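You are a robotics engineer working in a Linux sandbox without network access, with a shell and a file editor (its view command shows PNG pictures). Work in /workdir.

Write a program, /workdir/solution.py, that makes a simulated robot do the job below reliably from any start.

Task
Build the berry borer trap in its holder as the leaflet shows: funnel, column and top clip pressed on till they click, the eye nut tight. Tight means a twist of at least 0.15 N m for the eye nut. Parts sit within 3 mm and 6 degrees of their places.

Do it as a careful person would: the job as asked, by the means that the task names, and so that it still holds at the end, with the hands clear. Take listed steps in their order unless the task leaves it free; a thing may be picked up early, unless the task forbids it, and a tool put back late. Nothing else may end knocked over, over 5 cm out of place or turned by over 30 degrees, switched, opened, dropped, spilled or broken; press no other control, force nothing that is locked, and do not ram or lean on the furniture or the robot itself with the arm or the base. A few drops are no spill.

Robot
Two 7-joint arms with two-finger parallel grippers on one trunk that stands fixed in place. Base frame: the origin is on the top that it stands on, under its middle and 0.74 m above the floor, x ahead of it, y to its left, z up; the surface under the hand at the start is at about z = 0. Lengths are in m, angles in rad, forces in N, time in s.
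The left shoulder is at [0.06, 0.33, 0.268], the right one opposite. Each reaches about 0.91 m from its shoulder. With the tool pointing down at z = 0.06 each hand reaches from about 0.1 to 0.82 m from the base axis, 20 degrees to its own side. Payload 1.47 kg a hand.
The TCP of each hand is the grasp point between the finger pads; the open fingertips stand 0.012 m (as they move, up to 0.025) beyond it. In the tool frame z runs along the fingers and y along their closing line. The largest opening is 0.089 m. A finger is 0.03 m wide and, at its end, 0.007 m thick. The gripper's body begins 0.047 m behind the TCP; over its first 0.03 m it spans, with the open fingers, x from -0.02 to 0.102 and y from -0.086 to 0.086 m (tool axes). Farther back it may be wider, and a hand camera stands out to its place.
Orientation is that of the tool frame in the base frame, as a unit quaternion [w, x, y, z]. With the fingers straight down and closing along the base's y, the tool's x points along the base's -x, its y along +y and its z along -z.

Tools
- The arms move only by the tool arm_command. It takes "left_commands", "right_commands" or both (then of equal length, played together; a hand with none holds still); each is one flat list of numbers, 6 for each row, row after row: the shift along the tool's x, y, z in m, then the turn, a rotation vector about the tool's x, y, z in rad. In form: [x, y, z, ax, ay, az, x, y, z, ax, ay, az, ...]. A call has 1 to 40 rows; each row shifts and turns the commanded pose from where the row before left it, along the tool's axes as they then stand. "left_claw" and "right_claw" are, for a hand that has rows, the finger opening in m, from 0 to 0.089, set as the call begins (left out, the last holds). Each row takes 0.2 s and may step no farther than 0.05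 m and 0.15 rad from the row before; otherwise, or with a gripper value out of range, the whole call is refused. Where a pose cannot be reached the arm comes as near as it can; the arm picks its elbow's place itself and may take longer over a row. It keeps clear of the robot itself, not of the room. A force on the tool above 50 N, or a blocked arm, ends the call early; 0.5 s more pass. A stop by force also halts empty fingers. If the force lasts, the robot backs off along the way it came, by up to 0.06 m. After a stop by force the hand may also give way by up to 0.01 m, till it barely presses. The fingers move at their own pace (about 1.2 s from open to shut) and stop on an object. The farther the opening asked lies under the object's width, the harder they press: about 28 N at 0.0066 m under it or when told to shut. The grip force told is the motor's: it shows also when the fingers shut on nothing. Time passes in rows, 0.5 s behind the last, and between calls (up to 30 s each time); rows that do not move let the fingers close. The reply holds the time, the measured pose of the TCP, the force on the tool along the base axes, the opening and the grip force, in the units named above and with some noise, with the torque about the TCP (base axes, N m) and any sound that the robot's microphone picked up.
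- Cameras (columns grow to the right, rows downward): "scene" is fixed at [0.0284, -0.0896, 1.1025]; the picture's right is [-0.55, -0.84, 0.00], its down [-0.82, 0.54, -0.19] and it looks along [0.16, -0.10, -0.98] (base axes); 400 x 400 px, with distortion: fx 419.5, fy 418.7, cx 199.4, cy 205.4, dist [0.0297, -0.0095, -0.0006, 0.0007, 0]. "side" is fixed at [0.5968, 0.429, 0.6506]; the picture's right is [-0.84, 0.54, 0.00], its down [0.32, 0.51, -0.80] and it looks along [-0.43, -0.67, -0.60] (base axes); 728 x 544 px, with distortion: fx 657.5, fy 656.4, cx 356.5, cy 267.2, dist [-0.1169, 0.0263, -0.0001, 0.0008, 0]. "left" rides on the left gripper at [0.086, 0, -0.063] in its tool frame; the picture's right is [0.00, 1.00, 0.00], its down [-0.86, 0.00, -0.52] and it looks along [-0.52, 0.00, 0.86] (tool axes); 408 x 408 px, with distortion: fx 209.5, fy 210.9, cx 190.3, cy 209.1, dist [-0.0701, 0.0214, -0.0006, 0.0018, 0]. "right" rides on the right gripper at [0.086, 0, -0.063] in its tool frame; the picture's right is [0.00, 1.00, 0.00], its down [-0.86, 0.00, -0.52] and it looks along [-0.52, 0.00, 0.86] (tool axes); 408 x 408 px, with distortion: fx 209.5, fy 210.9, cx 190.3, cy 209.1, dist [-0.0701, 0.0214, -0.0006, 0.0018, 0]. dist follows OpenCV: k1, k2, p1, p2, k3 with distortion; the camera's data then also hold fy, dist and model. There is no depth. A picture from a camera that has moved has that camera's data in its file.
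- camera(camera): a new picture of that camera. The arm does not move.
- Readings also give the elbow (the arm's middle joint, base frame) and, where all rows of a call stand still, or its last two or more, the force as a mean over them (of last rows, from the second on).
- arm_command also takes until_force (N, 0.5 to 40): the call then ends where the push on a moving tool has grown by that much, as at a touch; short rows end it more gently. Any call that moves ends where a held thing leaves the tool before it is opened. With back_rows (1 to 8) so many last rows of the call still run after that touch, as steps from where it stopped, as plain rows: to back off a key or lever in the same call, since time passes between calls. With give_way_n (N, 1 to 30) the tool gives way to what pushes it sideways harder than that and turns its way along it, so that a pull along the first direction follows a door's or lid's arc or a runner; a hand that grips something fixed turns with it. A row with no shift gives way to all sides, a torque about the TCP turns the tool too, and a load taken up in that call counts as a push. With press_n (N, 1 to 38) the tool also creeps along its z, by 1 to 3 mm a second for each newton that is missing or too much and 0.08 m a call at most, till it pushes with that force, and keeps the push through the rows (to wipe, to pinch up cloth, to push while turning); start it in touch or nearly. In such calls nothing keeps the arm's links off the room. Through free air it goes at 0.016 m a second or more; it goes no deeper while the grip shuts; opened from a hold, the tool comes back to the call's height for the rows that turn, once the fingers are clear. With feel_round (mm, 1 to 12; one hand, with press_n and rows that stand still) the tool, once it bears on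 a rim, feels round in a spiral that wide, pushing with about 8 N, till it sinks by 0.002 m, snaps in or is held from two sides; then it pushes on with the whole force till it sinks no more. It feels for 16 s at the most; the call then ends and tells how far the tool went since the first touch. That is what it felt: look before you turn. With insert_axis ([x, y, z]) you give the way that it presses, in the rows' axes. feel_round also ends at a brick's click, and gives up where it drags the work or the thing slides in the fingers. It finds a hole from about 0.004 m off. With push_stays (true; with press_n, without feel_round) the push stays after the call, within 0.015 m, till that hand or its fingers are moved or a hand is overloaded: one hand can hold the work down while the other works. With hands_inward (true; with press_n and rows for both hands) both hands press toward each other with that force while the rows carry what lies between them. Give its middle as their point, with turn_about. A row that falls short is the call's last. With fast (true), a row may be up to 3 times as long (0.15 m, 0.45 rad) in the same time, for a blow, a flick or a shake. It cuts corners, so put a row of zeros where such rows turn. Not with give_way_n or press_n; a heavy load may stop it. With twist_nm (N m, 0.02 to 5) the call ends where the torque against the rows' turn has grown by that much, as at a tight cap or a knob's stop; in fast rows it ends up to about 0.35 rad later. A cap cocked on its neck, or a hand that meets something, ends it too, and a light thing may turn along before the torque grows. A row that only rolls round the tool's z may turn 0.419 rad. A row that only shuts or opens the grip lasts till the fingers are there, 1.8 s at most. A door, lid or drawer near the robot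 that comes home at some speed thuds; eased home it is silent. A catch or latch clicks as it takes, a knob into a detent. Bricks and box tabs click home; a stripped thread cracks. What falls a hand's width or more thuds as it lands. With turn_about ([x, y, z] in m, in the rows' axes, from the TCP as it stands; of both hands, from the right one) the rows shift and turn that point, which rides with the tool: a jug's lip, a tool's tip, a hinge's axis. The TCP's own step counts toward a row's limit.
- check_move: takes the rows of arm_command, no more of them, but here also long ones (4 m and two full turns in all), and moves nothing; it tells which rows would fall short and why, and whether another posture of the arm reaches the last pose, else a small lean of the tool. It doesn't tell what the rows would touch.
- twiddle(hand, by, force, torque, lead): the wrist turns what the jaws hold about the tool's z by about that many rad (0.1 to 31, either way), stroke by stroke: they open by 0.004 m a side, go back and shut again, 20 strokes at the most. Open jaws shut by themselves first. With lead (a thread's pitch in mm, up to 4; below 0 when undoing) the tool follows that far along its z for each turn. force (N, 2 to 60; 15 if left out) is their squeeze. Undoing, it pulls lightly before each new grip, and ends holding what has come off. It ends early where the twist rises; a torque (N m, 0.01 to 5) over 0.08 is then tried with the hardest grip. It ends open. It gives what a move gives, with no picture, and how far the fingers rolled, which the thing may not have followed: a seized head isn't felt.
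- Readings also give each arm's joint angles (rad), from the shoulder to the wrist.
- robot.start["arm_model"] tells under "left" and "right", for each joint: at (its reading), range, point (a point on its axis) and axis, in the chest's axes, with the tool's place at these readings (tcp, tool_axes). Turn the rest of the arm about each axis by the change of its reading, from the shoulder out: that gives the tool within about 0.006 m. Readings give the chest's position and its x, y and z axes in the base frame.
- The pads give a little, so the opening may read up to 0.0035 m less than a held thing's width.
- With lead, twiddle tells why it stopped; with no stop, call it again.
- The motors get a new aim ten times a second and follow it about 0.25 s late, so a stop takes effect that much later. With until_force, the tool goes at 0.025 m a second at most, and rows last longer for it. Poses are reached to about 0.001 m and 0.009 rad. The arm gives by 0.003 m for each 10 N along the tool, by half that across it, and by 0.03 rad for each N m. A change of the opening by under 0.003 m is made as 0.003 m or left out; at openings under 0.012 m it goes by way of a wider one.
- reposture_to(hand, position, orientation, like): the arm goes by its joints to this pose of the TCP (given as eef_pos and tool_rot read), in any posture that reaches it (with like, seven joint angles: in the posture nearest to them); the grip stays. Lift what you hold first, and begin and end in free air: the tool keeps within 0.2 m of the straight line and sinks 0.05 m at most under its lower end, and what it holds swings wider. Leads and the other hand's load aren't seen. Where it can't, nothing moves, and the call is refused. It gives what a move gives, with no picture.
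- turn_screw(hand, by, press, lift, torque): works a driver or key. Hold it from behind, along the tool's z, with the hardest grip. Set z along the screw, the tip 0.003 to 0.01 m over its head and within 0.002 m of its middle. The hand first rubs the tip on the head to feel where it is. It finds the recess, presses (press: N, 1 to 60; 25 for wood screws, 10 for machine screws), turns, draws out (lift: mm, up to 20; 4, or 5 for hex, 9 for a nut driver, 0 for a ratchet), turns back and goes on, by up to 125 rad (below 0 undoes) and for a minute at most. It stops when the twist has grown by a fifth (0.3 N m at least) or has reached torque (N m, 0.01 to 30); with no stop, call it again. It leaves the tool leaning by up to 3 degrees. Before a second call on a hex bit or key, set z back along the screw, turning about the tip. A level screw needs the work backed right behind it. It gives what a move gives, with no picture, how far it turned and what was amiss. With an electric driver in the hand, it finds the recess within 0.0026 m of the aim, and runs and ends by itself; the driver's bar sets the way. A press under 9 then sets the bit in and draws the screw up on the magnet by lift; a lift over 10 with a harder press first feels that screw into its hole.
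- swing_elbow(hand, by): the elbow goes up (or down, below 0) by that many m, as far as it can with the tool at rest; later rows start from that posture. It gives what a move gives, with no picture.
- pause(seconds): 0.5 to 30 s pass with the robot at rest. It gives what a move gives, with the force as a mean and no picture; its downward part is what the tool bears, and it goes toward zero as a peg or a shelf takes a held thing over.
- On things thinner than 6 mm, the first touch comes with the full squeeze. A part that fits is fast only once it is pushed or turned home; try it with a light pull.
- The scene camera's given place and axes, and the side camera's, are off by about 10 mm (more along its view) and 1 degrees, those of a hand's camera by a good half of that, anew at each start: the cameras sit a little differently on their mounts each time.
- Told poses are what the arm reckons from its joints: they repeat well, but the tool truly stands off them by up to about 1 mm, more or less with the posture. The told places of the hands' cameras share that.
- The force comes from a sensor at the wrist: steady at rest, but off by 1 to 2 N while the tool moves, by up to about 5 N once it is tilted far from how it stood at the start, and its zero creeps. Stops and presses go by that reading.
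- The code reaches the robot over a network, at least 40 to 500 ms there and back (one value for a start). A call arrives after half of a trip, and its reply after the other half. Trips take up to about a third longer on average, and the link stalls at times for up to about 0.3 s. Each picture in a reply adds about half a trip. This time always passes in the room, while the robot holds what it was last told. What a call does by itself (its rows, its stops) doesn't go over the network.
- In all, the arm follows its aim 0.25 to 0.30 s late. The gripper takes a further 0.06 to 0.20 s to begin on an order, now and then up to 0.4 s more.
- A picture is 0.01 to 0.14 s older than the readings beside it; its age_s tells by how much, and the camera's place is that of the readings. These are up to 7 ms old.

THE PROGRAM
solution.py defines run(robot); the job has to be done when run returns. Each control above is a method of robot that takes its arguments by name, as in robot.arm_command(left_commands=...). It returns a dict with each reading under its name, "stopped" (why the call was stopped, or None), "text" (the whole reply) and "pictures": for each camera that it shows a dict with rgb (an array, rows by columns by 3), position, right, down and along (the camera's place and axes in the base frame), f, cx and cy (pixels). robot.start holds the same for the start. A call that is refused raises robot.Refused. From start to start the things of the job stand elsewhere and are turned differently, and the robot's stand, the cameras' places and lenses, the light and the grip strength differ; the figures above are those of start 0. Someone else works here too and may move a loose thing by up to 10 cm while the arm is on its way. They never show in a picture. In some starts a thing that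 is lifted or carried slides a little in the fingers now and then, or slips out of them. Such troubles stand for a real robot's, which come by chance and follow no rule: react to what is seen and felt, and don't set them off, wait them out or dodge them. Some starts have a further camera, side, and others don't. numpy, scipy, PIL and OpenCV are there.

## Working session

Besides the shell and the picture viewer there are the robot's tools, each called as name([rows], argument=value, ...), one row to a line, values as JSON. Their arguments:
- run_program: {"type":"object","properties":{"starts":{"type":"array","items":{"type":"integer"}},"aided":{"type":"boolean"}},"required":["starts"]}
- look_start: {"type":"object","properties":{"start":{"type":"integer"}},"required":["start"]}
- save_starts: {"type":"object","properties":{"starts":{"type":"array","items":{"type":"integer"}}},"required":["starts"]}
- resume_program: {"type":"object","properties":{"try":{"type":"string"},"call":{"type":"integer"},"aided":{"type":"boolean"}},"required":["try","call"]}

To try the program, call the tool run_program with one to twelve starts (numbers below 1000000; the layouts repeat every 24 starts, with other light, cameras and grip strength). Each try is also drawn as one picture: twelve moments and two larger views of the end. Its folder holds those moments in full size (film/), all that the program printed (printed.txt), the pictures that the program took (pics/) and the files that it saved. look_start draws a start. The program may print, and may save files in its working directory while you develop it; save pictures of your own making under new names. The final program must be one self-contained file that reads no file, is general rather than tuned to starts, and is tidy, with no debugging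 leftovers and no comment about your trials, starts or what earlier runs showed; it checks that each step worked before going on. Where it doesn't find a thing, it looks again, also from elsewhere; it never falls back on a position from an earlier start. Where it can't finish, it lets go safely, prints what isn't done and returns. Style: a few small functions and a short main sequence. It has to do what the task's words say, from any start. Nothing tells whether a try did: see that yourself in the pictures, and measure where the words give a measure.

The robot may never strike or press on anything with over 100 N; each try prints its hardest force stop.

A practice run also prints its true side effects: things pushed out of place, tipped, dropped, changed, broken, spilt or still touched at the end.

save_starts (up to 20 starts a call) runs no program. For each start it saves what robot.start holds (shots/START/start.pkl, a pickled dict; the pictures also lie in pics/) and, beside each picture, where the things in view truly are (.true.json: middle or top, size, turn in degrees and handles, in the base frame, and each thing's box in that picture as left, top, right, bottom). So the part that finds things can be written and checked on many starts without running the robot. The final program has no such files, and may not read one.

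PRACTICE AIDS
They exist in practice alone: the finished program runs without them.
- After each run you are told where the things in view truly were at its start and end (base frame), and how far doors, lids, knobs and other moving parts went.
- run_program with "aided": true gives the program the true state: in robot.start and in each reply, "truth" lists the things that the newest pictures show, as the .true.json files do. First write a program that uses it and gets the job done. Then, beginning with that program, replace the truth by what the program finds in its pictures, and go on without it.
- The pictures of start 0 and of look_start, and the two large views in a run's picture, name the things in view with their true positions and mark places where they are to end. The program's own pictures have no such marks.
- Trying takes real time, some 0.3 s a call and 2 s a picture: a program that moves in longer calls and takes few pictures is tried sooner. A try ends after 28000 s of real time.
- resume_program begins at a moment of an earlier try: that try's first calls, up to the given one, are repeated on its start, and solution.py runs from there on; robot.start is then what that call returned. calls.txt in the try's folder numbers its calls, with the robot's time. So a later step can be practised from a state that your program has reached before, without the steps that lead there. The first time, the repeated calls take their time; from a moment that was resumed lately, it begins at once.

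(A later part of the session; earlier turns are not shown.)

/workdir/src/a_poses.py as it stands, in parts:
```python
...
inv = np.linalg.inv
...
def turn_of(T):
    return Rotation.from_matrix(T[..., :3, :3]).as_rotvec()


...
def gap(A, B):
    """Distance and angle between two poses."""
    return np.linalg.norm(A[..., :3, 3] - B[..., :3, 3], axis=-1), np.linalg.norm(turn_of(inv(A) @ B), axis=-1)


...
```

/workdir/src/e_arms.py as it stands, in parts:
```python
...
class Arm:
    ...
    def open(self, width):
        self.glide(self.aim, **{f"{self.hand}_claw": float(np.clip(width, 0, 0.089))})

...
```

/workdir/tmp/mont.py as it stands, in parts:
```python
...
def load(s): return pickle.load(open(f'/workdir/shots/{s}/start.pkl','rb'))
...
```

```bash
cd /workdir && cat src/e_arms.py src/f_cell.py
```

```text
# ---------------------------------------------------------------- arms

CAMERA = pose((0.086, 0, -0.063), unit(np.array([[0, 1, 0], [-0.856, 0, -0.517], [-0.517, 0, 0.856]])).T)


class Chain:
    """Kinematics of one arm, for many postures at once."""

    def __init__(self, start, hand):
        model = start["arm_model"][hand]
        chest = pose(start["chest position"], np.array(start["chest axes"]).T)
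        self.at, (self.low, self.high) = np.array(model["at"]), np.array(model["range"]).T
        self.points = apply(chest, np.array(model["point"]))
        self.axes = unit(np.array(model["axis"]) @ chest[:3, :3].T)
        self.tool = chest @ pose(model["tcp"], Rotation.from_matrix(np.array(model["tool_axes"]).T).as_matrix())
        x, y, _ = self.points[0]
        self.base = np.array([(x, y, z, 0.066) for z in (0, 0.05, 0.1, 0.15, 0.2)] + [(x - 0.075, y, 0.03, 0.035)])

    def forward(self, q):
        """Tool poses, joint points and joint axes of the postures q."""
        R, t = np.tile(np.eye(3), (len(q), 1, 1)), np.zeros((len(q), 3))
        points, axes = np.empty((2, len(q), 7, 3))
        for i, angle in enumerate((q - self.at).T):
            points[:, i], axes[:, i] = R @ self.points[i] + t, R @ self.axes[i]
            R = R @ Rotation.from_rotvec(angle[:, None] * self.axes[i]).as_matrix()
            t = points[:, i] - R @ self.points[i]
        T = np.tile(np.eye(4), (len(q), 1, 1))
        T[:, :3, :3], T[:, :3, 3] = R, t
        return T @ self.tool, points, axes

    def spare(self, q):
        """How far each posture is from the nearest joint limit."""
        return np.minimum(q - self.low, self.high - q).min(-1)

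    def solve(self, goals, q, rounds=10, swivel=None):
        """Postures near q that reach the goals, and whether they do; swivel draws the third joint to a value."""
        for i in range(rounds):
            T, points, axes = self.forward(q)
            error = np.c_[goals[:, :3, 3] - T[:, :3, 3], 0.3 * turn_of(goals @ T.transpose(0, 2, 1))][..., None]
            J = np.concatenate([np.cross(axes, T[:, None, :3, 3] - points), 0.3 * axes], 2).transpose(0, 2, 1)
            wish = np.zeros((len(q), 7, 1))
            if swivel is not None and i < rounds - 6:
                wish[:, 2, 0] = swivel - q[:, 2]
            Jt = J.transpose(0, 2, 1)
            step = (wish + Jt @ np.linalg.solve(J @ Jt + 2e-4 * np.eye(6), error - J @ wish))[..., 0]
            q = q + step * np.minimum(1, 0.5 / (np.abs(step).max(1, keepdims=True) + 1e-9))
            if swivel is not None:
                q[:, 4::2] = (q[:, 4::2] + PI) % (2 * PI) - PI
        return q, (np.linalg.norm(error[..., 0], axis=1) < MM) & (self.spare(q) > 0.07)

    def postures(self, goals):
        """Postures that reach the goals, with several elbow swivels and wrist flips, and their goals' indices."""
        index, swivel, flip = np.array(list(itertools.product(range(len(goals)), (0, -0.6, 0.6), (0, 1)))).T
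        index, sense = index.astype(int), np.sign(self.axes[0, 2])
        wrist = goals[index, :3, 3] - 0.25 * goals[index, :3, 2] - self.points[0]
        q = np.tile([0, -0.2, 0, 1.8, 0, 1.4, 0], (len(index), 1))
        q[:, 0] = (np.arctan2(wrist[:, 1], wrist[:, 0]) - 0.9 * swivel) * sense
        q[:, 2], q[:, 4], q[:, 5] = swivel * sense, flip * PI, 1.4 - 2.4 * flip
        roll = self.forward(q)[0][:, :3, :3].transpose(0, 2, 1) @ goals[index, :3, :3]
        q[:, 6] = np.arctan2(roll[:, 1, 0] - roll[:, 0, 1], roll[:, 0, 0] + roll[:, 1, 1]) * sense
        q, good = self.solve(goals[index], q, 22, swivel * sense)
        return index[good], q[good]

    def links(self, q):
        """The tool poses, and balls that cover the shoulder and upper arm, the forearm, and the wrist."""
        T, p, a = self.forward(q)
        upper = [(p[:, 1] + s * a[:, 1], 0.068) for s in (-0.035, 0.035)]
        upper += [(p[:, 1] + s * (p[:, 3] - p[:, 1]), 0.085) for s in (0.35, 0.7)]
        fore = [(p[:, 3] + s * (p[:, 5] - p[:, 3]), r) for s, r in ((0, 0.1), (0.25, 0.1), (0.5, 0.085), (0.75, 0.08))]
        wrist = [(p[:, 5], 0.075)] + [(p[:, 6] - s * T[:, :3, 2], 0.055) for s in (0.1, 0.04)]
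        return T, *(np.stack([np.c_[c, np.full(len(q), r)] for c, r in part], 1) for part in (upper, fore, wrist))


class Arm:
    """One arm with its gripper and its camera."""

    def __init__(self, cell, hand):
        self.cell, self.hand, self.chain = cell, hand, Chain(cell.state, hand)
        self.aim = self.tool  # the commanded pose, from which rows count
        self.mount = Slack((4 * MM, 4 * MM, 10 * MM), 0.7)  # how the camera truly sits
        self.load = self.hold = None  # the held thing, and its pose in the tool frame
        self.failures = []  # tool poses that it did not get to

    def reading(self, name):
        return np.array(self.cell.state[f"{self.hand}_{name}"])

    @property
    def other(self):
        return next(arm for arm in self.cell.arms if arm is not self)

    @property
    def tool(self):
        return pose(self.reading("eef_pos"), Rotation.from_quat(np.roll(self.reading("tool_rot"), -1)).as_matrix())

    @property
    def posture(self):
        return self.reading("joint angles")

    def tool_balls(self):
        balls = hand_balls(self.reading("width"))
        return np.vstack([balls, carried(self.hold, self.load.kind.shape.balls)]) if self.load else balls

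    def body(self, q=None, tool_balls=None):
        """Balls that cover the arm, its hand and its load: as it stands, or in given postures."""
        T, *links = self.chain.links(self.posture[None] if q is None else q)
        balls = np.concatenate([*links, carried(T, self.tool_balls() if tool_balls is None else tool_balls)], 1)
        return balls[0] if q is None else balls

    def others_balls(self, beside):
        """The part of the other arm that cannot make way, and further balls."""
        return np.vstack([self.other.chain.base, [*self.other.chain.points[1], 0.11]] + ([] if beside is None else [beside]))

    def room(self, q, tool_balls, things, beside=None):
        """For each posture, the least distance to some things, to the robot itself and to further balls."""
        T, upper, fore, wrist = self.chain.links(q)
        hand = np.concatenate([wrist, carried(T, tool_balls)], 1)
        moving = np.concatenate([upper[:, 2:], fore, hand], 1)
        return np.min([room_among(moving, things), room_between(moving, self.others_balls(beside)),
                       room_between(hand, self.chain.base), room_between(hand, upper),
                       room_between(hand[:, 3:], fore[:, :3]) + 0.03], 0)

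    def reach(self, ways, tool_balls, things, costs=0.0, beside=None, count=60):
        """For the cheapest of some ways, the best posture to begin each, and the cost: infinite where there is none.

        A way is a row of tool poses, short straight moves apart.
        """
        balls = np.broadcast_to(tool_balls, (len(ways), *tool_balls.shape[-2:]))
        best, totals, costs = np.zeros((len(ways), 7)), np.full(len(ways), np.inf), np.broadcast_to(costs, len(ways))
        tried = np.argsort(costs, kind="stable")[:np.isfinite(costs).sum()]
        for k in (1, 0)[-ways.shape[1]:]:
            hands = carried(ways[tried[:25 * count], k], balls[tried[:25 * count]])
            tried = tried[:25 * count][(room_among(hands, things, MM) > 0)
                                       & (room_between(hands, self.others_balls(beside)) > 0)]
        tried = tried[:count]
        if len(tried):
            index, q = self.chain.postures(ways[tried, 0])
            index, further, room, spare = tried[index], q, np.inf, np.inf
            for poses in np.moveaxis(ways[index], 1, 0) if len(q) else ():
                before, (further, good) = further, self.chain.solve(poses, further, 8)
                good &= np.abs(further - before).max(1) < 1
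                room = np.minimum(room, np.where(good, self.room(further, balls[index], things, beside), -1))
                spare = np.minimum(spare, self.chain.spare(further))
            cost = (0.4 * np.abs(q[:, 2]) + 0.1 * np.abs(q[:, 4]) + 0.03 * np.abs(q - self.posture).sum(1)
                    + 3 * np.maximum(0.3 - spare, 0) + np.where(room > 0, 0.004 / (room + 0.003), np.inf))
            order = np.argsort(-cost)
            best[index[order]], totals[index[order]] = q[order], cost[order]
        for failed in self.failures:
            distance, angle = gap(ways, failed)
            totals += 2 * ((distance < 0.02) & (angle < 0.3)).any(1)
        return best, totals + costs

    def steer(self, goal, control, **arguments):
        """Call a control that takes the tool toward a pose; tells why the move was stopped, if it was."""
        stopped = self.cell.call(control, **arguments)["stopped"]
        self.aim = between(goal, self.tool, 0.3 if gap(goal, self.tool)[0] < 1.2 * MM and not stopped else 1)
        if self.load:
            self.load.pose = self.tool @ self.hold
        for arm in self.cell.arms:
            if arm.load and arm.reading("width") < MM:
                self.cell.lose(arm.load)
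        return stopped

    def glide(self, goal, step=0.025, turn=0.1, **options):
        """Move straight toward a pose, in rows of a given size; tells why the move was stopped, if it was."""
        distance, angle = gap(self.aim, goal)
        count = max(1, int(np.ceil(max(distance / step, angle / turn))))
        way = [between(self.aim, goal, i / count) for i in range(min(count, 40) + 1)]
        rows = [inv(a) @ b for a, b in zip(way, way[1:])]
        commands = {f"{self.hand}_commands": [round(float(v), 7) for row in rows for v in (*row[:3, 3], *turn_of(row))]}
        stopped = self.steer(way[-1], "arm_command", **commands, **options)
        if count > 40 and not stopped and gap(way[-1], self.tool)[0] < 5 * MM:
            return self.glide(goal, step, turn, **options)
        return stopped

    def move(self, goal, **options):
        """Move straight to a pose through free air."""
        stopped = self.glide(goal, **options)
        if stopped or gap(goal, self.tool)[0] > 4 * MM:
            self.failures.append(goal)
            raise Trouble(f"the {self.hand} hand did not get there ({stopped or 'out of reach'})")

    def touch(self, goal, force, step=1.5 * MM):
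        """Move slowly toward a pose, till something pushes back; tells whether it did."""
        return bool(self.glide(goal, step, until_force=force))

    def open(self, width):
        self.glide(self.aim, **{f"{self.hand}_claw": float(np.clip(width, 0, 0.089))})

    def way_is_free(self, a, b, ends, room_at):
        """Whether the joints may run straight from a to b; the room asked for shrinks toward the journey's ends."""
        q = np.linspace(a, b, int(np.abs(a - b).max() / 0.04) + 3)
        path = self.chain.forward(q)[0][:, :3, 3]
        astray = cdist(path, np.linspace(path[0], path[-1], 20)).min(1).max()
        if astray > 0.17 or path[:, 2].min() < min(path[0, 2], path[-1, 2]) - 0.04:
            return False
        need = np.min([room - 2 * MM + 0.15 * np.linalg.norm(path - place, axis=1) for place, room in ends], 0)
        return (room_at(q) > np.minimum(need, 0.025)).all()

    def waypoints(self, goal, count):
        """Postures to travel by: both ends raised and drawn in, and others scattered between them."""
        ends = np.array([self.posture, goal])
        T = self.chain.forward(ends)[0]
        inward = np.array([0.35, self.chain.points[0, 1] / 2, 0]) - T[:, :3, 3] * [1, 1, 0]
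        raised = [pose(rise * Z + pull * inward[i]) @ T[i] for i in (0, 1) for rise in (0.05, 0.12, 0.22)
                  for pull in (0, 0.4)]
        q, good = self.chain.solve(np.array(raised), np.repeat(ends, 6, 0))
        anchors, random = np.vstack([ends, q[good]]), np.random.default_rng(count)
        a, b = random.choice(anchors, (2, count))
        scattered = a + random.uniform(size=(count, 1)) * (b - a) + random.normal(0, 0.3, (count, 7))
        return np.vstack([anchors, scattered[self.chain.spare(scattered) > 0.07]])

    def go_by_joints(self, q):
        T = self.chain.forward(q[None])[0][0]
        quaternion = np.roll(Rotation.from_matrix(T[:3, :3]).as_quat(), 1)
        stopped = self.steer(T, "reposture_to", hand=self.hand, position=T[:3, 3].tolist(),
                             orientation=quaternion.tolist(), like=q.tolist())
        if stopped:
            raise Trouble(f"the {self.hand} arm was stopped on its way ({stopped})")

    def find_way(self, goal, count):
        """Take the shortest free way over some waypoints to a posture; tells whether there was one."""
        balls, things, beside = self.tool_balls(), self.cell.obstacles(self.load), self.other.body()

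        def room_at(q):
            return self.room(q, balls, things, beside)

        nodes = self.waypoints(goal, count)
        room = room_at(nodes)
        ends = list(zip(self.chain.forward(nodes[:2])[0][:, :3, 3], room[:2]))
        nodes = np.vstack([nodes[:2], nodes[2:][room[2:] > 0.01]])
        lengths, here, free = cdist(*[nodes * [1.5, 1.5, 1, 1, 0.6, 0.6, 0.3]] * 2) + 0.5, 0, set()
        for _ in range(4 * count):
            toward, way = dijkstra(lengths, indices=1, return_predecessors=True)[1], [here]
            while toward[way[-1]] >= 0:
                way.append(toward[way[-1]])
            if way[-1] != 1 or here == 1:
                break
            leg = next((leg for leg in zip(way, way[1:]) if leg not in free), None)
            if leg and self.way_is_free(*nodes[list(leg)], ends, room_at):
                free.add(leg)
            elif leg:
                lengths[leg] = lengths[leg[::-1]] = np.inf
            else:
                try:
                    self.go_by_joints(nodes[way[1]])
                    here = way[1]
                except self.cell.robot.Refused:
                    lengths[here, way[1]] = lengths[way[1], here] = np.inf
        return here == 1

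    def travel(self, goal, alone=True):
        """Go to a posture; tells whether there was a way. Where it is to work alone, the other arm makes way."""
        if np.abs(goal - self.posture).max() < 0.01:
            return True
        crowded = alone and room_between(self.body(goal[None])[0], self.other.body()) < 0.06
        if not crowded and self.find_way(goal, 20):
            return True
        if alone:
            self.other.retire(self.body(goal[None])[0])
        if not self.find_way(goal, 120):
            self.failures.append(self.chain.forward(goal[None])[0][0])
        return np.abs(goal - self.posture).max() < 0.3

    def go_to_any(self, ways, costs=0.0, beside=None, tool_balls=None):
        """Go to the beginning of the most convenient of some ways; tells which, or None."""
        tool_balls = self.tool_balls() if tool_balls is None else tool_balls
        for count in (40, 400)[:1 + (len(ways) > 40)]:
            q, totals = self.reach(ways, tool_balls, self.cell.obstacles(self.load), costs, beside, count)
            for best in np.argsort(totals)[:min(2, np.isfinite(totals).sum())]:
                if self.travel(q[best], alone=beside is None):
                    return best
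        return None

    def retire(self, wanted=np.zeros((0, 4))):
        """Go up and to the arm's own side, out of the other's way and of the room that it wants."""
        swings = np.sign(self.chain.points[0, 1]) * np.radians([65, 45, 85, 25, 105, 125, 5])
        goals = [pose(self.chain.points[0] * [1, 1, 0], swing * Z) @ shift(0.3, 0, 0.35) @ DOWN @ roll
                 for swing in swings for roll in spins(4)]
        self.go_to_any(np.array(goals)[:, None], 0.1 * np.arange(len(goals)), np.vstack([self.other.body(), wanted]))

    def look(self):
        robot = [arm.chain.base for arm in self.cell.arms]
        robot += [arm.body(None, hand_balls(arm.reading("width"))[:-2 if arm is self else None]) for arm in self.cell.arms]
        return View(self.cell.call("camera", camera=self.hand)["pictures"][self.hand], self.mount, np.vstack(robot))


# ---------------------------------------------------------------- the work cell

class Cell:
    """The robot and what is known of its surroundings."""

    def __init__(self, robot):
        self.robot, self.state, self.sounds = robot, dict(robot.start), []
        self.arms = [Arm(self, "left"), Arm(self, "right")]
        self.room = [Thing(BENCH, np.eye(4)), Thing(CLUTTER, np.eye(4))]
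        self.things = [Thing(MAST, np.eye(4))]  # all whose place is known
        self.trap = []  # the holder and the parts that are set
        self.slots = []  # the vanes' places in the rack

    def call(self, control, **arguments):
        reply = getattr(self.robot, control)(**arguments)
        self.state.update(reply)
        self.sounds += [line for line in reply["text"].splitlines() if line.startswith("heard")]
        return reply

    def obstacles(self, *but):
        return self.room + [thing for thing in self.things if thing not in but]

    def carrier(self, part):
        return next((arm for arm in self.arms if arm.load is part), None)

    def lose(self, part):
        for arm in self.arms:
            if arm.load is part:
                arm.load = None
        self.things.remove(part)
        raise Trouble(f"the {part.name} is not where it was")

    def look_at(self, target, distance, elevation, shunned=(), arms=None, beside=None):
        """A new picture of a point, if one can be had: from about so far and high, across the shunned directions."""
        choices = np.array(list(itertools.product(np.arange(16) * PI / 8, elevation + np.array([0, -0.22, 0.22]),
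                                                  distance * np.array([1, 1.25, 1.55]), np.arange(4) * PI / 2)))
        cameras = np.array([pose(target) @ spin(Z, azimuth) @ spin(X, PI / 2 + high) @ shift(z=-far) @ spin(Z, roll)
                            @ spin(X, -0.15) for azimuth, high, far, roll in choices])
        ways, sights = (cameras @ inv(CAMERA))[:, None], cameras[:, :3, 3] - target
        lines = np.dstack([target + np.linspace(0.4, 1, 10)[:, None] * sights[:, None], np.full((len(ways), 10), 0.015)])
        costs = (2 * np.abs(choices[:, 1] - elevation) + 2 * (choices[:, 2] / distance - 1)
                 + sum(2 * (unit(sights[:, :2]) @ unit(direction[:2] + 1e-9)) ** 2 for direction in shunned)
                 + 4 * (room_among(lines, [thing for thing in self.things if thing not in self.trap]) < 0)
                 + (0 if beside is None else 4 * (room_between(lines, beside) < 0)))
        plans = []
        for arm in arms or self.arms:
            own = costs + 0.5 * (1 - ways[:, 0, :3, 2] @ unit(target - arm.chain.points[1] - 0.3 * Z))
            plans.append((0 if arms else arm.reach(ways, arm.tool_balls(), self.obstacles(), own)[1].min(), arm, own))
        for _, arm, own in sorted(plans, key=lambda plan: plan[0]):
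            if arm.go_to_any(ways, own, beside) is not None:
                return [arm.look()]
        return []

    def find(self, thing, views, places=()):
        """Find a thing at given places or on the bench: in some pictures, else in more and more new ones."""
        spots = [np.array([x, y, 0]) for x in (0.08, 0.36, 0.64) for y in (-0.6, -0.3, 0, 0.25)]
        last = thing.middle * [1, 1, 0]
        for looks, target in enumerate([None] + [last] * 3 + sorted(spots, key=lambda spot: np.linalg.norm(spot - last))):
            if looks:
                views += self.look_at(target, 0.32, 1.1, [view.eye - target for view in views[-2:]])
            results = [(0.0, None)]
            for there in (Thing(thing.kind, place) for place in places):
                near = best_views(there, views, self.things)
                results.append((search(there, near, self.things, there.pose, 4 * MM, 0.1, ON_BENCH) if near else 0, there))
            if max(rating for rating, _ in results) < SURE:
                results.append(find_on_bench(thing.kind, views, self.things, thing.kind.rests[:None if looks else 1]))
            rating, found = max(results, key=lambda result: result[0])
            if rating > max(0.26 - 0.01 * looks, PLAUSIBLE):
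                thing.pose = found.pose
                self.things.append(thing)
                return thing
        raise Trouble(f"the {thing.name} is nowhere to be seen")

    def panorama(self):
        for arm in self.arms:
            arm.glide(shift(z=0.4 - arm.tool[2, 3]) @ arm.aim)
        views = []
        for roll, arm in itertools.product(spins(4), self.arms):
            station = shift(0.32, 0.62 * arm.chain.points[0, 1], 0.4) @ spin(Z, 0.3) @ roll @ DOWN
            arm.go_to_any(station[None, None], beside=arm.other.body())
            views.append(arm.look())
        return views

    def calibrate(self, views, things, reaches):
        """Fit things on the bench and the cameras' mounts together."""
        slacks = [Slack(*ON_BENCH, pose(thing.middle), [thing]) for thing in things]
        fit(views, things, slacks + [arm.mount for arm in self.arms], self.things, reaches)

    def survey(self, kinds):
        """Find the holder, the leaflet and the wall behind it, calibrate the cameras, and find the parts."""
        views, middle = self.panorama(), shift(0.35, -0.15)
        leaflet, holder = (self.find(Thing(kind, middle), views) for kind in (LEAFLET, HOLDER))
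        back = leaflet.pose[:3, 1]
        depth = max([leaflet.middle @ back + 0.13] + [arm.chain.points[0] @ back + 0.17 for arm in self.arms])
        self.room[1:] = Thing(WALL, pose(depth * back, leaflet.pose[:3, :3])), Thing(CLUTTER, shift(-0.3, 0, -0.19))
        self.trap = [holder]
        for arm in sorted(self.arms * 2, key=self.arms.index):
            views += self.look_at(holder.middle, 0.2, 1.0, [view.eye - holder.middle for view in views[-1:]], [arm])
        self.calibrate(views, [holder], (14, 10, 7, 4, 2.5, 1.5))
        row = self.find(Thing(ROW, middle), views)
        self.things.remove(row)
        self.slots = [row.pose @ slot for slot in SLOTS]
        vanes = [Thing(VANE, slot) for slot in self.slots]
        racks = [Thing(RACK, row.pose @ shift(y=y * MM)) for y in (-18, 18)]
        self.things += vanes + [max(racks, key=lambda rack: agreement(rack, views, self.things + vanes)[0])]
        parts = [self.find(Thing(kind, middle), views) for kind in kinds]
        self.calibrate(views, [holder] + parts, (2.5, 1.5, 1.5))
        self.room.pop()
        return parts + vanes

    def see_again(self, part, views):
        """Fit a loose part to close pictures; tells whether it is there."""
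        turn = PI if 0.2 < lean_of(part.pose) < PI - 0.2 else PI / max(part.kind.symmetry, 4)
        return search(part, views, self.things, pose(part.middle), 10 * MM, turn, ON_BENCH) > PLAUSIBLE

    def trap_slacks(self):
        """The jar has play in the holder, and each part may sit a little off with all that it bears."""
        return [Slack(*((0.6 * MM, (0.5, 0.5, 1.5)) if thing.kind is JAR else (0.3 * MM, 0.2)), thing.pose,
                      self.trap[i:] if thing.kind in (JAR, FUNNEL, COLUMN, CLIP) else [thing])
                for i, thing in enumerate(self.trap) if i]

    def see_load(self, arm, views):
        """Measure where a held part is against the trap, wherever it has slid; tells whether it was seen."""
        part = arm.load
        frame = pose(part.middle, (arm.tool @ spin(X, PI / 2))[:3, :3])
        fit(views, self.trap, self.trap_slacks(), self.things)
        if search(part, views, self.things, frame, 22 * MM, 0.7, IN_HAND) > PLAUSIBLE:
            fit(views, self.trap + [part], self.trap_slacks() + [Slack(*IN_HAND, frame, [part])], self.things)
            arm.hold = inv(arm.tool) @ part.pose
            return True
        part.pose = arm.tool @ arm.hold
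        return False
```

```bash
cd /workdir && cat src/g_job.py; cat dev/mock.py tmp/t1.py dev/truth.py tmp/base2.py
```

```text
# ---------------------------------------------------------------- the job

@dataclass(eq=False)
class Step:
    """A part's seat. Heights are in mm."""
    kind: Kind
    on: Kind  # the part that bears it
    place: np.ndarray  # its pose in that part's frame
    entry: float  # how far above its seat it first meets the trap
    drop: float = 0.0  # how far above its seat it is let go
    press: tuple = ()  # for a part that clicks: the height and the opening at which the fingertips press on it

    def seats(self, cell):
        """All poses in which the part sits alike."""
        bearer = next(thing for thing in cell.trap if thing.kind is self.on)
        return bearer.pose @ self.place @ spins(12 if self.kind is NUT else self.kind.symmetry)

    def seat(self, cell, near):
        seats = self.seats(cell)
        return seats[gap(seats, near)[1].argmin()]


STEPS = [Step(JAR, HOLDER, shift(z=8 * MM), 25),
         Step(STRAINER, JAR, shift(z=4 * MM), 58),
         Step(FUNNEL, JAR, shift(z=52 * MM), 10, press=(68.2, 0)),
         Step(COLUMN, FUNNEL, shift(z=50 * MM), 18.2, press=(85, 10)),
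         *[Step(VANE, COLUMN, turn @ shift(x=37.15 * MM), 73) for turn in spins(4)],
         Step(VIAL, COLUMN, shift(z=47 * MM), 38, drop=10),
         Step(CLIP, COLUMN, shift(z=73 * MM), 12, press=(33, 10)),
         Step(ROOF, CLIP, shift(z=14 * MM), 43),
         Step(NUT, CLIP, shift(z=45 * MM), 12, drop=8)]

BACK, LIFT, HOVER = 0.07, 0.08, 0.04
PECKS = np.array([(0, 0), (1, 0), (-1, 0), (0, 1), (0, -1), (1.3, 1.3), (-1.3, -1.3), (1.3, -1.3), (-1.3, 1.3)]) * 0.7 * MM


def tilt_cost(tools):
    return 0.5 * lean_of(tools, -Z) ** 2


def picking_ways(goals, lift=LIFT):
    return np.stack([goals @ shift(z=-BACK), goals, shift(z=lift) @ goals], -3)


def setting_ways(cell, step, tools):
    """For tool poses in the part's frame and each seat, the way down to it and on, and the cost of the tool's tilt."""
    goals = (shift(z=step.drop * MM) @ step.seats(cell) @ tools[:, None]).reshape(-1, 4, 4)
    ways = [shift(z=(step.entry - step.drop) * MM + HOVER) @ goals, goals]
    if step.kind is NUT:
        ways += [goals @ spin(Z, k * PI / 4) for k in (1, 2, 3, 4)]
    return np.stack(ways + [ways[-1] @ shift(z=-0.05)], 1), tilt_cost(goals) * (100 if step.kind is NUT else 1)


def setting_costs(cell, arm, step, part, hints, count):
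    """For each of a part's grips, the cost of setting it with an arm; those with low hints are tried first."""
    grips = part.kind.grips
    ways, costs = setting_ways(cell, step, grips["tool"])
    seats = len(ways) // len(grips)
    totals = arm.reach(ways, np.repeat(hand_balls(grips["width"] + AJAR), seats, 0), cell.obstacles(part),
                       costs + np.repeat(grips["cost"] + hints, seats), count=count)[1]
    return totals.reshape(-1, seats).min(1) - hints


def variants(kind, grips):
    """The grips, once for each turn in which the part looks alike."""
    turns = spins(min(kind.symmetry, 12))
    grips = np.repeat(grips, len(turns))
    grips["tool"] = np.tile(turns, (len(grips) // len(turns), 1, 1)) @ grips["tool"]
    return grips


def takers(kind, costs, givers):
    """The grips that set a part best, and their costs for each of the giver's hands: infinite where hands would meet."""
    best = np.argsort(costs)[:96 // kind.symmetry]
    grips = kind.grips[best]
    grips["cost"] = costs[best]
    grips = variants(kind, grips)
    hands = carried(grips["tool"], hand_balls(grips["width"] + AJAR))
    room = np.array([room_between(hands, giver) for giver in givers])
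    return grips, grips["cost"] + np.where(room > MM, 0.004 / np.maximum(room, MM), np.inf)


def plan_pick(cell, step, part):
    """The arm, grip and posture with which to pick a part so that it can be set, if need be by the other hand."""
    kind, plans = part.kind, []
    grips = variants(kind, kind.grips)
    goals, hands = part.pose @ grips["tool"], hand_balls(grips["width"] + AJAR)
    hints = np.minimum(tilt_cost(goals).reshape(-1, kind.symmetry).min(1), 2)
    for count, handed in ((80, False), (400, True)):
        setting = {arm: setting_costs(cell, arm, step, part, hints, count) for arm in cell.arms}
        for arm in cell.arms:
            onward = setting[arm]
            if handed:
                givers = carried(kind.grips["tool"], hand_balls(kind.grips["width"] + AJAR))
                onward = np.minimum(onward, 2 + kind.grips["cost"] + takers(kind, setting[arm.other], givers)[1].min(1))
            q, totals = arm.reach(picking_ways(goals), hands, cell.obstacles(part),
                                  tilt_cost(goals) + np.repeat(onward, kind.symmetry), count=count)
            plans.append((totals.min(), arm, grips[totals.argmin()], q[totals.argmin()]))
        cost, *plan = min(plans, key=lambda plan: plan[0])
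        if cost < (np.inf if handed else 4):
            return plan
    raise Trouble(f"no hand can get at the {part.name}")


def grasp(arm, part, grip, goal):
    """Go in along the fingers and shut them on a part."""
    arm.move(goal @ shift(z=-0.8 * BACK))
    arm.touch(goal, 6, 5 * MM)
    if gap(goal, arm.tool)[0] < 3 * MM:
        arm.open(0)
        if abs(arm.reading("width") - grip["width"]) < 2 * MM:
            return
        arm.open(grip["width"] + AJAR)
    arm.failures.append(goal)
    arm.glide(goal @ shift(z=-BACK))
    raise Trouble(f"the {arm.hand} hand got no hold of the {part.name}")


def release(arm):
    arm.load = None
    arm.open(arm.reading("width") + AJAR)
    arm.move(arm.aim @ shift(z=-0.05))


def pick(cell, step, part):
    """Look at a part from close by, and lift it."""
    for _ in range(4):
        arm, grip, posture = plan_pick(cell, step, part)
        arm.open(grip["width"] + AJAR)
        if not arm.travel(posture):
            continue
        views = [arm.look()]
        if not cell.see_again(part, views):
            cell.things.remove(part)
            cell.find(part, views)
            continue
        goals = part.pose @ spins(part.kind.symmetry) @ grip["tool"]
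        goal = goals[gap(goals, arm.tool)[1].argmin()]
        distance, angle = gap(goal @ shift(z=-BACK), arm.tool)
        hand = carried(goal, hand_balls(grip["width"] + AJAR))
        if distance < 0.015 and angle < 0.3 and room_among(hand, cell.obstacles(part)) > -MM:
            grasp(arm, part, grip, goal)
            arm.load, arm.hold = part, inv(goal) @ part.pose
            return arm.glide(shift(z=LIFT) @ arm.aim)
    raise Trouble(f"the {part.name} could not be picked")


def plan_meeting(cell, giver, grips):
    """Postures in which the other hand can take the giver's load by one of some grips, and that grip."""
    taker, part, random = giver.other, giver.load, np.random.default_rng(len(cell.sounds) + len(giver.failures))
    poses = np.tile(np.eye(4), (6000, 1, 1))
    poses[:, :3, :3] = Rotation.from_quat(random.normal(size=(len(poses), 4))).as_matrix()
    poses[:, :3, 3] = random.uniform((0.22, -0.3, 0.14), (0.5, 0.3, 0.26), (len(poses), 3))
    grips = grips[random.integers(len(grips), size=len(poses))]
    goals = {giver: poses @ inv(giver.hold), taker: poses @ grips["tool"]}
    costs = grips["cost"] + 20 * np.maximum(0.18 - np.linalg.norm((poses[:, :3, 3] - cell.trap[0].middle)[:, :2], axis=1), 0)
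    for arm, tools in goals.items():
        costs += 2 - 2 * (tools[:, :3, 2] * unit(poses[:, :3, 3] - arm.chain.points[1] - 0.15 * Z)).sum(1)
    backs = {giver: (0, 0.05), taker: (BACK, 0)}
    postures = {}
    for arm, tools in goals.items():
        ways = np.stack([tools @ shift(z=-back) for back in backs[arm]], 1)
        balls = giver.tool_balls() if arm is giver else hand_balls(grips["width"] + AJAR)
        postures[arm], costs = arm.reach(ways, balls, cell.obstacles(part), costs, count=150)
    for best in np.argsort(costs)[:np.isfinite(costs).sum()]:
        links = [np.concatenate(arm.chain.links(q[best][None])[1:], 1)[0] for arm, q in postures.items()]
        if room_between(*links) > 0.02:
            return postures[giver][best], postures[taker][best], grips[best]
    raise Trouble(f"the hands cannot meet to pass the {part.name}")


def hand_over(cell, step, giver):
    """Pass a part to the other hand, in a grip by which it can be set."""
    taker, part = giver.other, giver.load

    def givers_hand():
        return carried(inv(giver.hold), hand_balls(giver.reading("width") + AJAR))

    setting = setting_costs(cell, taker, step, part, 0, 400)
    for _ in range(3):
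        grips, (costs,) = takers(part.kind, setting, [givers_hand()])
        grips["cost"] = costs
        if not np.isfinite(costs).any():
            break
        giving, taking, grip = plan_meeting(cell, giver, grips[costs < costs.min() + 0.5])
        taker.open(grip["width"] + AJAR)
        if not (giver.travel(giving) and taker.travel(taking, alone=False)):
            continue
        if not cell.see_load(giver, [taker.look(), giver.look()]):
            break
        if room_between(carried(grip["tool"], hand_balls(grip["width"] + AJAR)), givers_hand()) > -MM:
            grasp(taker, part, grip, part.pose @ grip["tool"])
            taker.load, taker.hold = part, inv(grip["tool"])
            release(giver)
            return taker
    put_down(cell, giver)
    raise Trouble(f"the {part.name} could not be passed to the other hand")


def put_down(cell, arm):
    """Lay a held part on a free place of the bench."""
    part, holder = arm.load, cell.trap[0]
    spots = [shift(x, y) for x in np.arange(0.15, 0.55, 0.06) for y in np.arange(-0.45, 0.3, 0.06)]
    room = room_among(np.array([[(*spot[:3, 3] + 0.03 * Z, part.kind.shape.radius)] for spot in spots]),
                      cell.obstacles(part)[1:], 0.06)
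    spots = [spots[i] for i in np.argsort(np.array([gap(spot, holder.pose)[0] for spot in spots]) - 10 * room)[:6]]
    places = np.array([spot @ turn @ rest @ like for spot in spots for turn in spins(8) for rest in part.kind.rests
                       for like in spins(min(part.kind.symmetry, 4))])
    goals = places @ inv(arm.hold)
    ways = np.stack([shift(z=part.kind.shape.radius) @ goals, goals, goals @ shift(z=-0.05)], 1)
    best = arm.go_to_any(ways, tilt_cost(goals), tool_balls=hand_balls(arm.reading("width") + AJAR))
    arm.touch(shift(z=-0.02) @ goals[best] if best is not None else shift(z=-arm.aim[2, 3]) @ arm.aim, 4, 3 * MM)
    release(arm)
    cell.things.remove(part)


def watch(cell, arm, step, shunned):
    """A picture from the other hand of where a part enters its seat."""
    target = apply(step.seats(cell)[0], (step.entry + 10) * MM * Z)
    body = arm.body(None, hand_balls(arm.reading("width") + AJAR))
    down = max(0.0, arm.load.pose[2, 3] - step.seats(cell)[0, 2, 3]) if arm.load else 0.0
    beside = np.vstack([body + [0, 0, -share * down, 0.004] for share in (0, 0.5, 1)])
    if arm.other.reading("width") < 0.08:
        arm.other.open(0.089)
    return cell.look_at(target, 0.19, 0.4, [shunned], [arm.other], beside)


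def tool_over(cell, arm, step, height, aside=(0, 0)):
    """The tool pose that puts the load so many mm above its seat."""
    return step.seat(cell, arm.load.pose) @ shift(*aside, height * MM) @ inv(arm.hold)


def present(cell, step, part):
    """Bring a held part over its seat and measure it there from two sides; returns the arm that holds it."""
    for _ in range(4):
        arm = cell.carrier(part)
        ways, costs = setting_ways(cell, step, inv(arm.hold)[None])
        hand = hand_balls(arm.reading("width") + AJAR)
        if arm.go_to_any(ways, np.where(costs < 3, costs, np.inf), tool_balls=hand) is None:
            hand_over(cell, step, arm)
            continue
        views = watch(cell, arm, step, np.cross(Z, arm.tool[:3, 1])) + [arm.look()]
        if not cell.see_load(arm, views):
            views += watch(cell, arm, step, views[0].eye - part.middle)
            if not cell.see_load(arm, views):
                put_down(cell, arm)
                raise Trouble(f"the {part.name} does not show in the hand")
        goal = tool_over(cell, arm, step, step.drop)
        if gap(goal, arm.tool)[1] < 0.15 and room_among(carried(goal, hand), cell.obstacles(part)) > -MM:
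            arm.move(tool_over(cell, arm, step, step.entry + 10))
            views = [arm.other.look()]
            views += watch(cell, arm, step, views[0].eye - part.middle) + [arm.look()]
            if cell.see_load(arm, views):
                return arm
            arm.move(shift(z=HOVER) @ arm.aim)
    raise Trouble(f"the {part.name} could not be brought over its seat")


def height_of(cell, step, part):
    return (inv(step.seats(cell)[0]) @ part.pose)[2, 3] / MM


def lower(cell, arm, step):
    """Lower a held part into its seat, trying a little to the sides where it catches."""
    part, height = arm.load, step.entry
    for aside in PECKS:
        arm.glide(tool_over(cell, arm, step, height + 3, aside), 5 * MM)
        arm.touch(tool_over(cell, arm, step, step.drop - (0 if step.drop else 2), aside), 4)
        height = height_of(cell, step, part)
        if height < step.drop + (5 if step.press or step.kind is NUT else 2):
            return
        arm.glide(tool_over(cell, arm, step, height + 3, aside), 5 * MM)
    arm.glide(tool_over(cell, arm, step, step.entry + 25), 5 * MM)
    raise Trouble(f"the {part.name} catches {height:.0f} mm above its seat")


def press_home(cell, arm, step, part):
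    """Press on a part with the fingertips till it clicks."""
    height, width = np.array(step.press) * MM
    goals = part.pose @ spins(4) @ shift(z=height) @ DOWN @ shift(z=-tip_depth(width))
    arm.open(width)
    best = arm.go_to_any(np.stack([shift(z=0.02) @ goals, shift(z=3 * MM) @ goals], 1))
    if best is None:
        raise Trouble(f"no hand can press on the {part.name}")
    arm.touch(shift(z=-6 * MM) @ goals[best], 4)
    arm.glide(arm.aim, press_n=38)
    arm.steer(arm.aim, "arm_command", **{f"{arm.hand}_commands": [0.0] * 6 * 10}, press_n=38)
    arm.move(shift(z=0.05) @ goals[best])


def screw(cell, arm, step):
    """Turn the nut down the stud by half turns till it is tight."""
    raise Trouble("not yet")


def is_seated(cell, step, part, views):
    """Fit a part that was let go at its seat to the pictures; tells whether it sits there."""
    seat = part.pose = step.seat(cell, part.pose)
    fit(views, cell.trap, cell.trap_slacks(), cell.things)
    rating = search(part, views, cell.things, pose(part.middle, seat[:3, :3]) @ spin(X, PI / 2), 16 * MM, 0.1, (3 * MM, 2))
    distance, angle = gap(step.seat(cell, part.pose), part.pose)
    return rating > PLAUSIBLE and distance < 2.5 * MM and lean_of(part.pose, seat[:3, 2]) < 5 * DEG


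def set_part(cell, step, part):
    if part not in cell.things:
        cell.find(part, [], [*step.seats(cell)[:1]] + (cell.slots if part.kind is VANE else []))
    if not cell.carrier(part):
        pick(cell, step, part)
    arm = present(cell, step, part)
    lower(cell, arm, step)
    if step.kind is NUT:
        screw(cell, arm, step)
    release(arm)
    if step.press:
        press_home(cell, arm, step, part)
    if not is_seated(cell, step, part, [arm.look(), arm.other.look()]):
        raise Trouble(f"the {part.name} does not sit in its place")
    part.pose = step.seat(cell, part.pose)
    cell.trap.append(part)


def mount(cell, step, part):
    """Set a part, trying again after each trouble."""
    for _ in range(6):
        try:
            return set_part(cell, step, part)
        except Trouble as trouble:
            print(trouble)
    raise Trouble(f"the {part.name} could not be set")


def run(robot):
    cell, steps = Cell(robot), list(STEPS)
    try:
        parts = cell.survey([FUNNEL, ROOF, JAR, COLUMN, CLIP, STRAINER, VIAL, NUT])
        while steps:
            mount(cell, steps[0], next(part for part in parts if part.kind is steps[0].kind and part not in cell.trap))
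            steps.pop(0)
    except Trouble as trouble:
        print(f"Stopped: {trouble}. Not done: {', '.join(step.kind.name for step in steps)}.")
    for arm in cell.arms:
        if arm.load:
            put_down(cell, arm)
        arm.retire()
# kinematic stand-in for the robot, with an oracle for sight (offline only)
class Refused(Exception): pass
class Mock:
    Refused=Refused
    def __init__(s,n):
        s.start=pickle.load(open(f'/workdir/shots/{n}/start.pkl','rb')); s.n=n
        s.ch={h:Chain(s.start,h) for h in('left','right')}; s.q={h:np.array(s.start[h+'_joint angles']) for h in s.ch}
        s.w={h:0.0888 for h in s.ch}; s.cmd={h:s.T(h) for h in s.ch}; s.calls=0; s.clock=0; s.pics=0; s.next_width=0; s.floor=None; s.reps=0
    def T(s,h): return s.ch[h].forward(s.q[h][None])[0][0]
    def reply(s,stopped=None,text=''):
        r=dict(stopped=stopped,text=text,clock=s.clock,pictures={}); s.calls+=1
        for h in s.ch:
            T=s.T(h); r.update({h+'_eef_pos':T[:3,3].tolist(),h+'_tool_rot':np.roll(Rotation.from_matrix(T[:3,:3]).as_quat(),1).tolist(),h+'_width':s.w[h],h+'_joint angles':s.q[h].tolist(),h+'_force':[0,0,0],h+'_wrist_torque':[0,0,0],h+'_finger_force':0})
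        return r
    def arm_command(s,**k):
        text=''; stopped=None
        for h in s.ch:
            if h+'_claw' in k: s.w[h]=k[h+'_claw'] or s.next_width; s.clock+=0.4
            rows=np.reshape(k.get(h+'_commands',[]),(-1,6)); assert len(rows)<=40
            P=pose(k.get('turn_about',(0,0,0)))
            for row in rows:
                assert np.linalg.norm(row[:3])<=0.05 and np.linalg.norm(row[3:])<=(0.419 if not row[:5].any() else 0.15),row
                s.cmd[h]=s.cmd[h]@P@pose(row[:3],row[3:])@inv(P); s.q[h]=np.clip(s.ch[h].solve(s.cmd[h][None],s.q[h][None],3)[0][0],s.ch[h].low,s.ch[h].high); s.clock+=0.2
        s.clock+=0.8
        if k.get('until_force',0)>20 or k.get('press_n',0)>20: text='heard: snap'
        if 'twist_nm' in k:
            s.strokes=getattr(s,'strokes',0)+1
            if s.strokes>3: stopped='twist'
        return s.reply(stopped,text)
    def reposture_to(s,hand,position,orientation,like):
        s.clock+=1+np.abs(s.q[hand]-like).max()/0.9; s.reps+=1
        s.q[hand]=np.array(like); s.cmd[hand]=s.T(hand); return s.reply()
    def camera(s,camera):
        s.pics+=1; T=s.T(camera)@CAMERA
        return dict(pictures={camera:T},stopped=None,text='')
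class View:
    def __init__(s,T,mount,balls): s.pose=T; s.eye=T[:3,3]
def fit(*a,**k): pass
def search(*a,**k): return 0.5
def agreement(t,*a,**k): return [0.5-np.linalg.norm(t.middle-[x for x in TRUTH if x.kind is t.kind][0].middle)]
def best_views(t,v,o): return v
def find_on_bench(kind,views,others,rests): return 0.5,[t for t in TRUTH if t.kind is kind][0]
_grasp=grasp
def grasp(arm,part,grip,goal):
    arm.cell.robot.next_width=grip['width']; _grasp(arm,part,grip,goal); arm.cell.robot.next_width=0
    LOG.append(f"{part.name[-4:]}:{arm.hand[0]}{lean_of(goal,-Z)/DEG:.0f}/{lean_of(inv(part.pose)@goal,-Z)/DEG:.0f}"+(f"c{grip['cost']:.1f}" if grip['cost']>0 else ''))
def holder_of(th):
    # a free place in the middle, as the truth does not list the holder
    best=[]
    for x in np.arange(0.22,0.52,0.01):
        for y in np.arange(-0.25,0.02,0.01):
            best.append((min(room_among(np.array([[x,y,0.02,0.0]]),th,0.2),0.1)-0.1*np.hypot(x-0.3,y+0.13),x,y))
    _,x,y=max(best); return Thing(HOLDER,shift(x,y)@pose(turn=[t for t in th if t.kind is LEAFLET][0].pose[:3,:3]))
def mock_run(n,alter=None):
    global TRUTH,LOG
    TRUTH=shot_truth(n); LOG=[]; TRUTH.append(holder_of(TRUTH)); TRUTH.append(Thing(ROW,[t for t in TRUTH if t.kind is RACK][0].pose@shift(y=0.018)))
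    if alter: alter(TRUTH)
    m=Mock(n); t=time.time(); run(m); print(n,'calls',m.calls,'reps',m.reps,'pics',m.pics,'sim',round(m.clock),'cpu',round(time.time()-t),' '.join(LOG),flush=True)
exec(open('/workdir/tmp/base2.py').read()); exec(open('/workdir/dev/mock.py').read())
def screw(*a): pass
if __name__=='__main__':
  for n in sys.argv[1:]: mock_run(int(n))
# things from the true state (development only)
def truth_things(entries):
    K={k.name:k for k in (JAR,STRAINER,FUNNEL,COLUMN,VANE,VIAL,CLIP,ROOF,NUT,LEAFLET)}
    alias={'trap vane':'vane','trap funnel':'funnel','slotted column':'column'}
    seen={}
    for t in entries: seen[t['name'],tuple(t['centre']) if t['name']=='trap vane' else 0]=t
    out=[]
    for t in seen.values():
        k=K.get(alias.get(t['name'],t['name']))
        if k is None: continue
        T=pose(t['centre'],Z*t['yaw']*DEG)
        if k is COLUMN: T=T@spin(Y,t['tilt']*DEG)@shift(z=-0.0425)
        elif k is NUT: T=T@spin(X,t['tilt']*DEG)@shift(z=-0.019); T[2,3]-=0.0004
        else: T[2,3]=t['foot_top_z'][0]
        out.append(Thing(k,T))
    v=[t for t in out if t.kind is VANE]
    if len(v)==4:
        P=np.array([t.pose[:3,3] for t in v]); c=P.mean(0); d=unit(np.linalg.svd(P-c)[2][0]); lf=[t for t in out if t.kind is LEAFLET]
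        if d@(lf[0].pose[:3,1] if lf else X)<0: d=-d
        out.append(Thing(RACK,pose((c-0.018*d)*[1,1,0],np.c_[np.cross(d,Z),d,Z])))
    return out
def shot_truth(n):
    n={4:52,36:60}.get(n,n)
    n=n if os.path.isdir(f'/workdir/shots/{n}') else {4:52}.get(n%24,n%24)
    return truth_things([t for f in glob.glob(f'/workdir/shots/{n}/pics/*.true.json') for t in json.load(open(f))['things']])
import sys,glob,json,os,pickle,time
for f in sorted(glob.glob('/workdir/src/[a-y]_*.py')): exec(compile(open(f).read(),f,'exec'))
np.set_printoptions(precision=4,suppress=True,linewidth=170)
KINDS=[v for v in list(globals().values()) if isinstance(v,Kind)]
def runlog(n,name='log.pkl'): return pickle.load(open(glob.glob(f'/workdir/runs/{n}*/{name}')[0],'rb'))
exec(open('/workdir/dev/truth.py').read())
def overlay(v,things,others=None,scale=2,crop=None,rot=True,label=''):
    im=cv2.resize((255*(np.clip(v.image[:,:,::-1],0,255)/255.)**0.8).astype(np.uint8),None,fx=scale,fy=scale,interpolation=cv2.INTER_CUBIC)
    for t in things:
        for u in v.outline(t,things if others is None else others)[1]: cv2.circle(im,tuple(int(round(8*((x+0.5)*scale-0.5))) for x in u),6,(255,255,0),-1,shift=3)
    if crop is not None:
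        c=v.project(np.array(crop[0])[None])[0][0]; r=crop[1]; im=cv2.getRectSubPix(im,(int(2*r*scale),)*2,tuple(map(float,(c+0.5)*scale)))
    if rot and v.pose[2,1]>0: im=im[::-1,::-1]
    im=im.copy(); cv2.putText(im,str(label),(3,14),0,0.45,(0,255,255),1); return im
def montage(ims,cols,out='/tmp/a.png'):
    H=max(i.shape[0] for i in ims); W=max(i.shape[1] for i in ims)
    ims=[cv2.copyMakeBorder(i,0,H-i.shape[0],0,W-i.shape[1],0) for i in ims]
    while len(ims)%cols: ims.append(np.zeros_like(ims[0]))
    cv2.imwrite(out,np.vstack([np.hstack(ims[i:i+cols]) for i in range(0,len(ims),cols)]))
```

```bash
cd /workdir && python3 - <<'E'
import re
p='src/a_poses.py'; s=open(p).read()
s=s.replace('''    return np.linalg.norm(A[..., :3, 3] - B[..., :3, 3], axis=-1), np.linalg.norm(turn_of(inv(A) @ B), axis=-1)
''','''    distance, chord = np.linalg.norm((A - B)[..., :3, 3], axis=-1), np.linalg.norm((A - B)[..., :3, :3], axis=(-2, -1))
    return distance, 2 * np.arcsin(np.minimum(chord / 8 ** 0.5, 1))
''')
open(p,'w').write(s)
E
export OMP_NUM_THREADS=1 OPENBLAS_NUM_THREADS=1; timeout 500 python3 tmp/t1.py 1 2>&1 | tail -20
```

```text
1 calls 296 reps 134 pics 111 sim 640 cpu 188  jar:r0/0 iner:l30/30 nnel:l0/0 lumn:r15/105c0.3 lumn:l42/0c0.5 vane:l0/0 vane:l0/0 vane:l0/0 vane:l0/0 vial:r30/30 clip:l30/30 roof:r0/0  nut:l35/75c1.4  nut:r49/0c1.1
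```

```bash
cd /workdir && ls runs | tail -15; d=$(ls -d runs/018*|head -1); ls $d $d/pics | head -60; du -sh runs; df -h /workdir /tmp | cat; cat dev/collect1.py; cat $d/calls.txt | head -30; python3 - <<'E'
import pickle
s=pickle.load(open('/workdir/shots/1/start.pkl','rb'))
print(s.keys()); print(s['arm_model']['left']['range'])
E
```

```text
016_start6
016_start7
016_start8
016_start9
017_start1
018_start0
018_start10
018_start12
018_start19
018_start2
018_start21
018_start29
018_start30
018_start31
018_start8
runs/018_start0:
calls.txt
film
film.png
log.pkl
pics
printed.txt
solution.py

runs/018_start0/pics:
000_left.json
000_left.png
000_right.json
000_right.png
000_scene.json
000_scene.png
000_side.json
000_side.png
006_left.json
006_left.png
007_right.json
007_right.png
011_left.json
011_left.png
012_right.json
012_right.png
016_left.json
016_left.png
017_right.json
017_right.png
022_left.json
022_left.png
023_right.json
023_right.png
024_scene.json
024_scene.png
333M	runs
Filesystem      Size  Used Avail Use% Mounted on
/dev/vda        252G  2.0G   80G   3% /
/dev/vda        252G  2.0G   80G   3% /

import pickle
def run(robot):
    cell=Cell(robot); L=[]
    try:
        for arm in cell.arms: arm.glide(shift(z=0.4-arm.tool[2,3])@arm.aim)
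        for k,roll in enumerate(spins(4)):
            for arm in cell.arms:
                arm.go_to_any((shift(0.32,0.62*arm.chain.points[0,1],0.4)@spin(Z,0.3)@roll@DOWN)[None],beside=arm.other.body())
            for arm in cell.arms:
                v=arm.look(); L.append(dict(cam=arm.hand,pic=v.picture,hands=v.hands,truth=cell.state['truth']))
        L.append(dict(cam='scene',pic=cell.call('camera',camera='scene')['pictures']['scene'],hands=np.vstack([a.body() for a in cell.arms]),truth=cell.state['truth']))
    except Trouble as t: print('TROUBLE',t)
    pickle.dump(L,open('log.pkl','wb'))
1 1.3 s arm_command
2 2.7 s arm_command
3 7.0 s reposture_to
4 10.2 s reposture_to
5 10.3 s camera
6 10.4 s camera
7 13.1 s reposture_to
8 15.8 s reposture_to
9 15.9 s camera
10 16.0 s camera
11 22.2 s reposture_to
12 24.3 s reposture_to
13 24.4 s camera
14 24.6 s camera
15 27.2 s reposture_to
16 32.9 s reposture_to
17 33.0 s camera
18 33.1 s camera
19 33.3 s camera
dict_keys(['stopped', 'text', 'clock', 'left_eef_pos', 'left_tool_rot', 'left_force', 'left_wrist_torque', 'left_width', 'left_finger_force', 'left_joint angles', 'left_elbow', 'right_eef_pos', 'right_tool_rot', 'right_force', 'right_wrist_torque', 'right_width', 'right_finger_force', 'right_joint angles', 'right_elbow', 'chest position', 'chest axes', 'pictures', 'arm_model'])
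[[-3.05433, 3.05433], [-2.02458, 2.05949], [-3.05433, 3.05433], [-0.05236, 3.15905], [-3.05433, 3.05433], [-1.65806, 3.10669], [-3.05433, 3.05433]]
```

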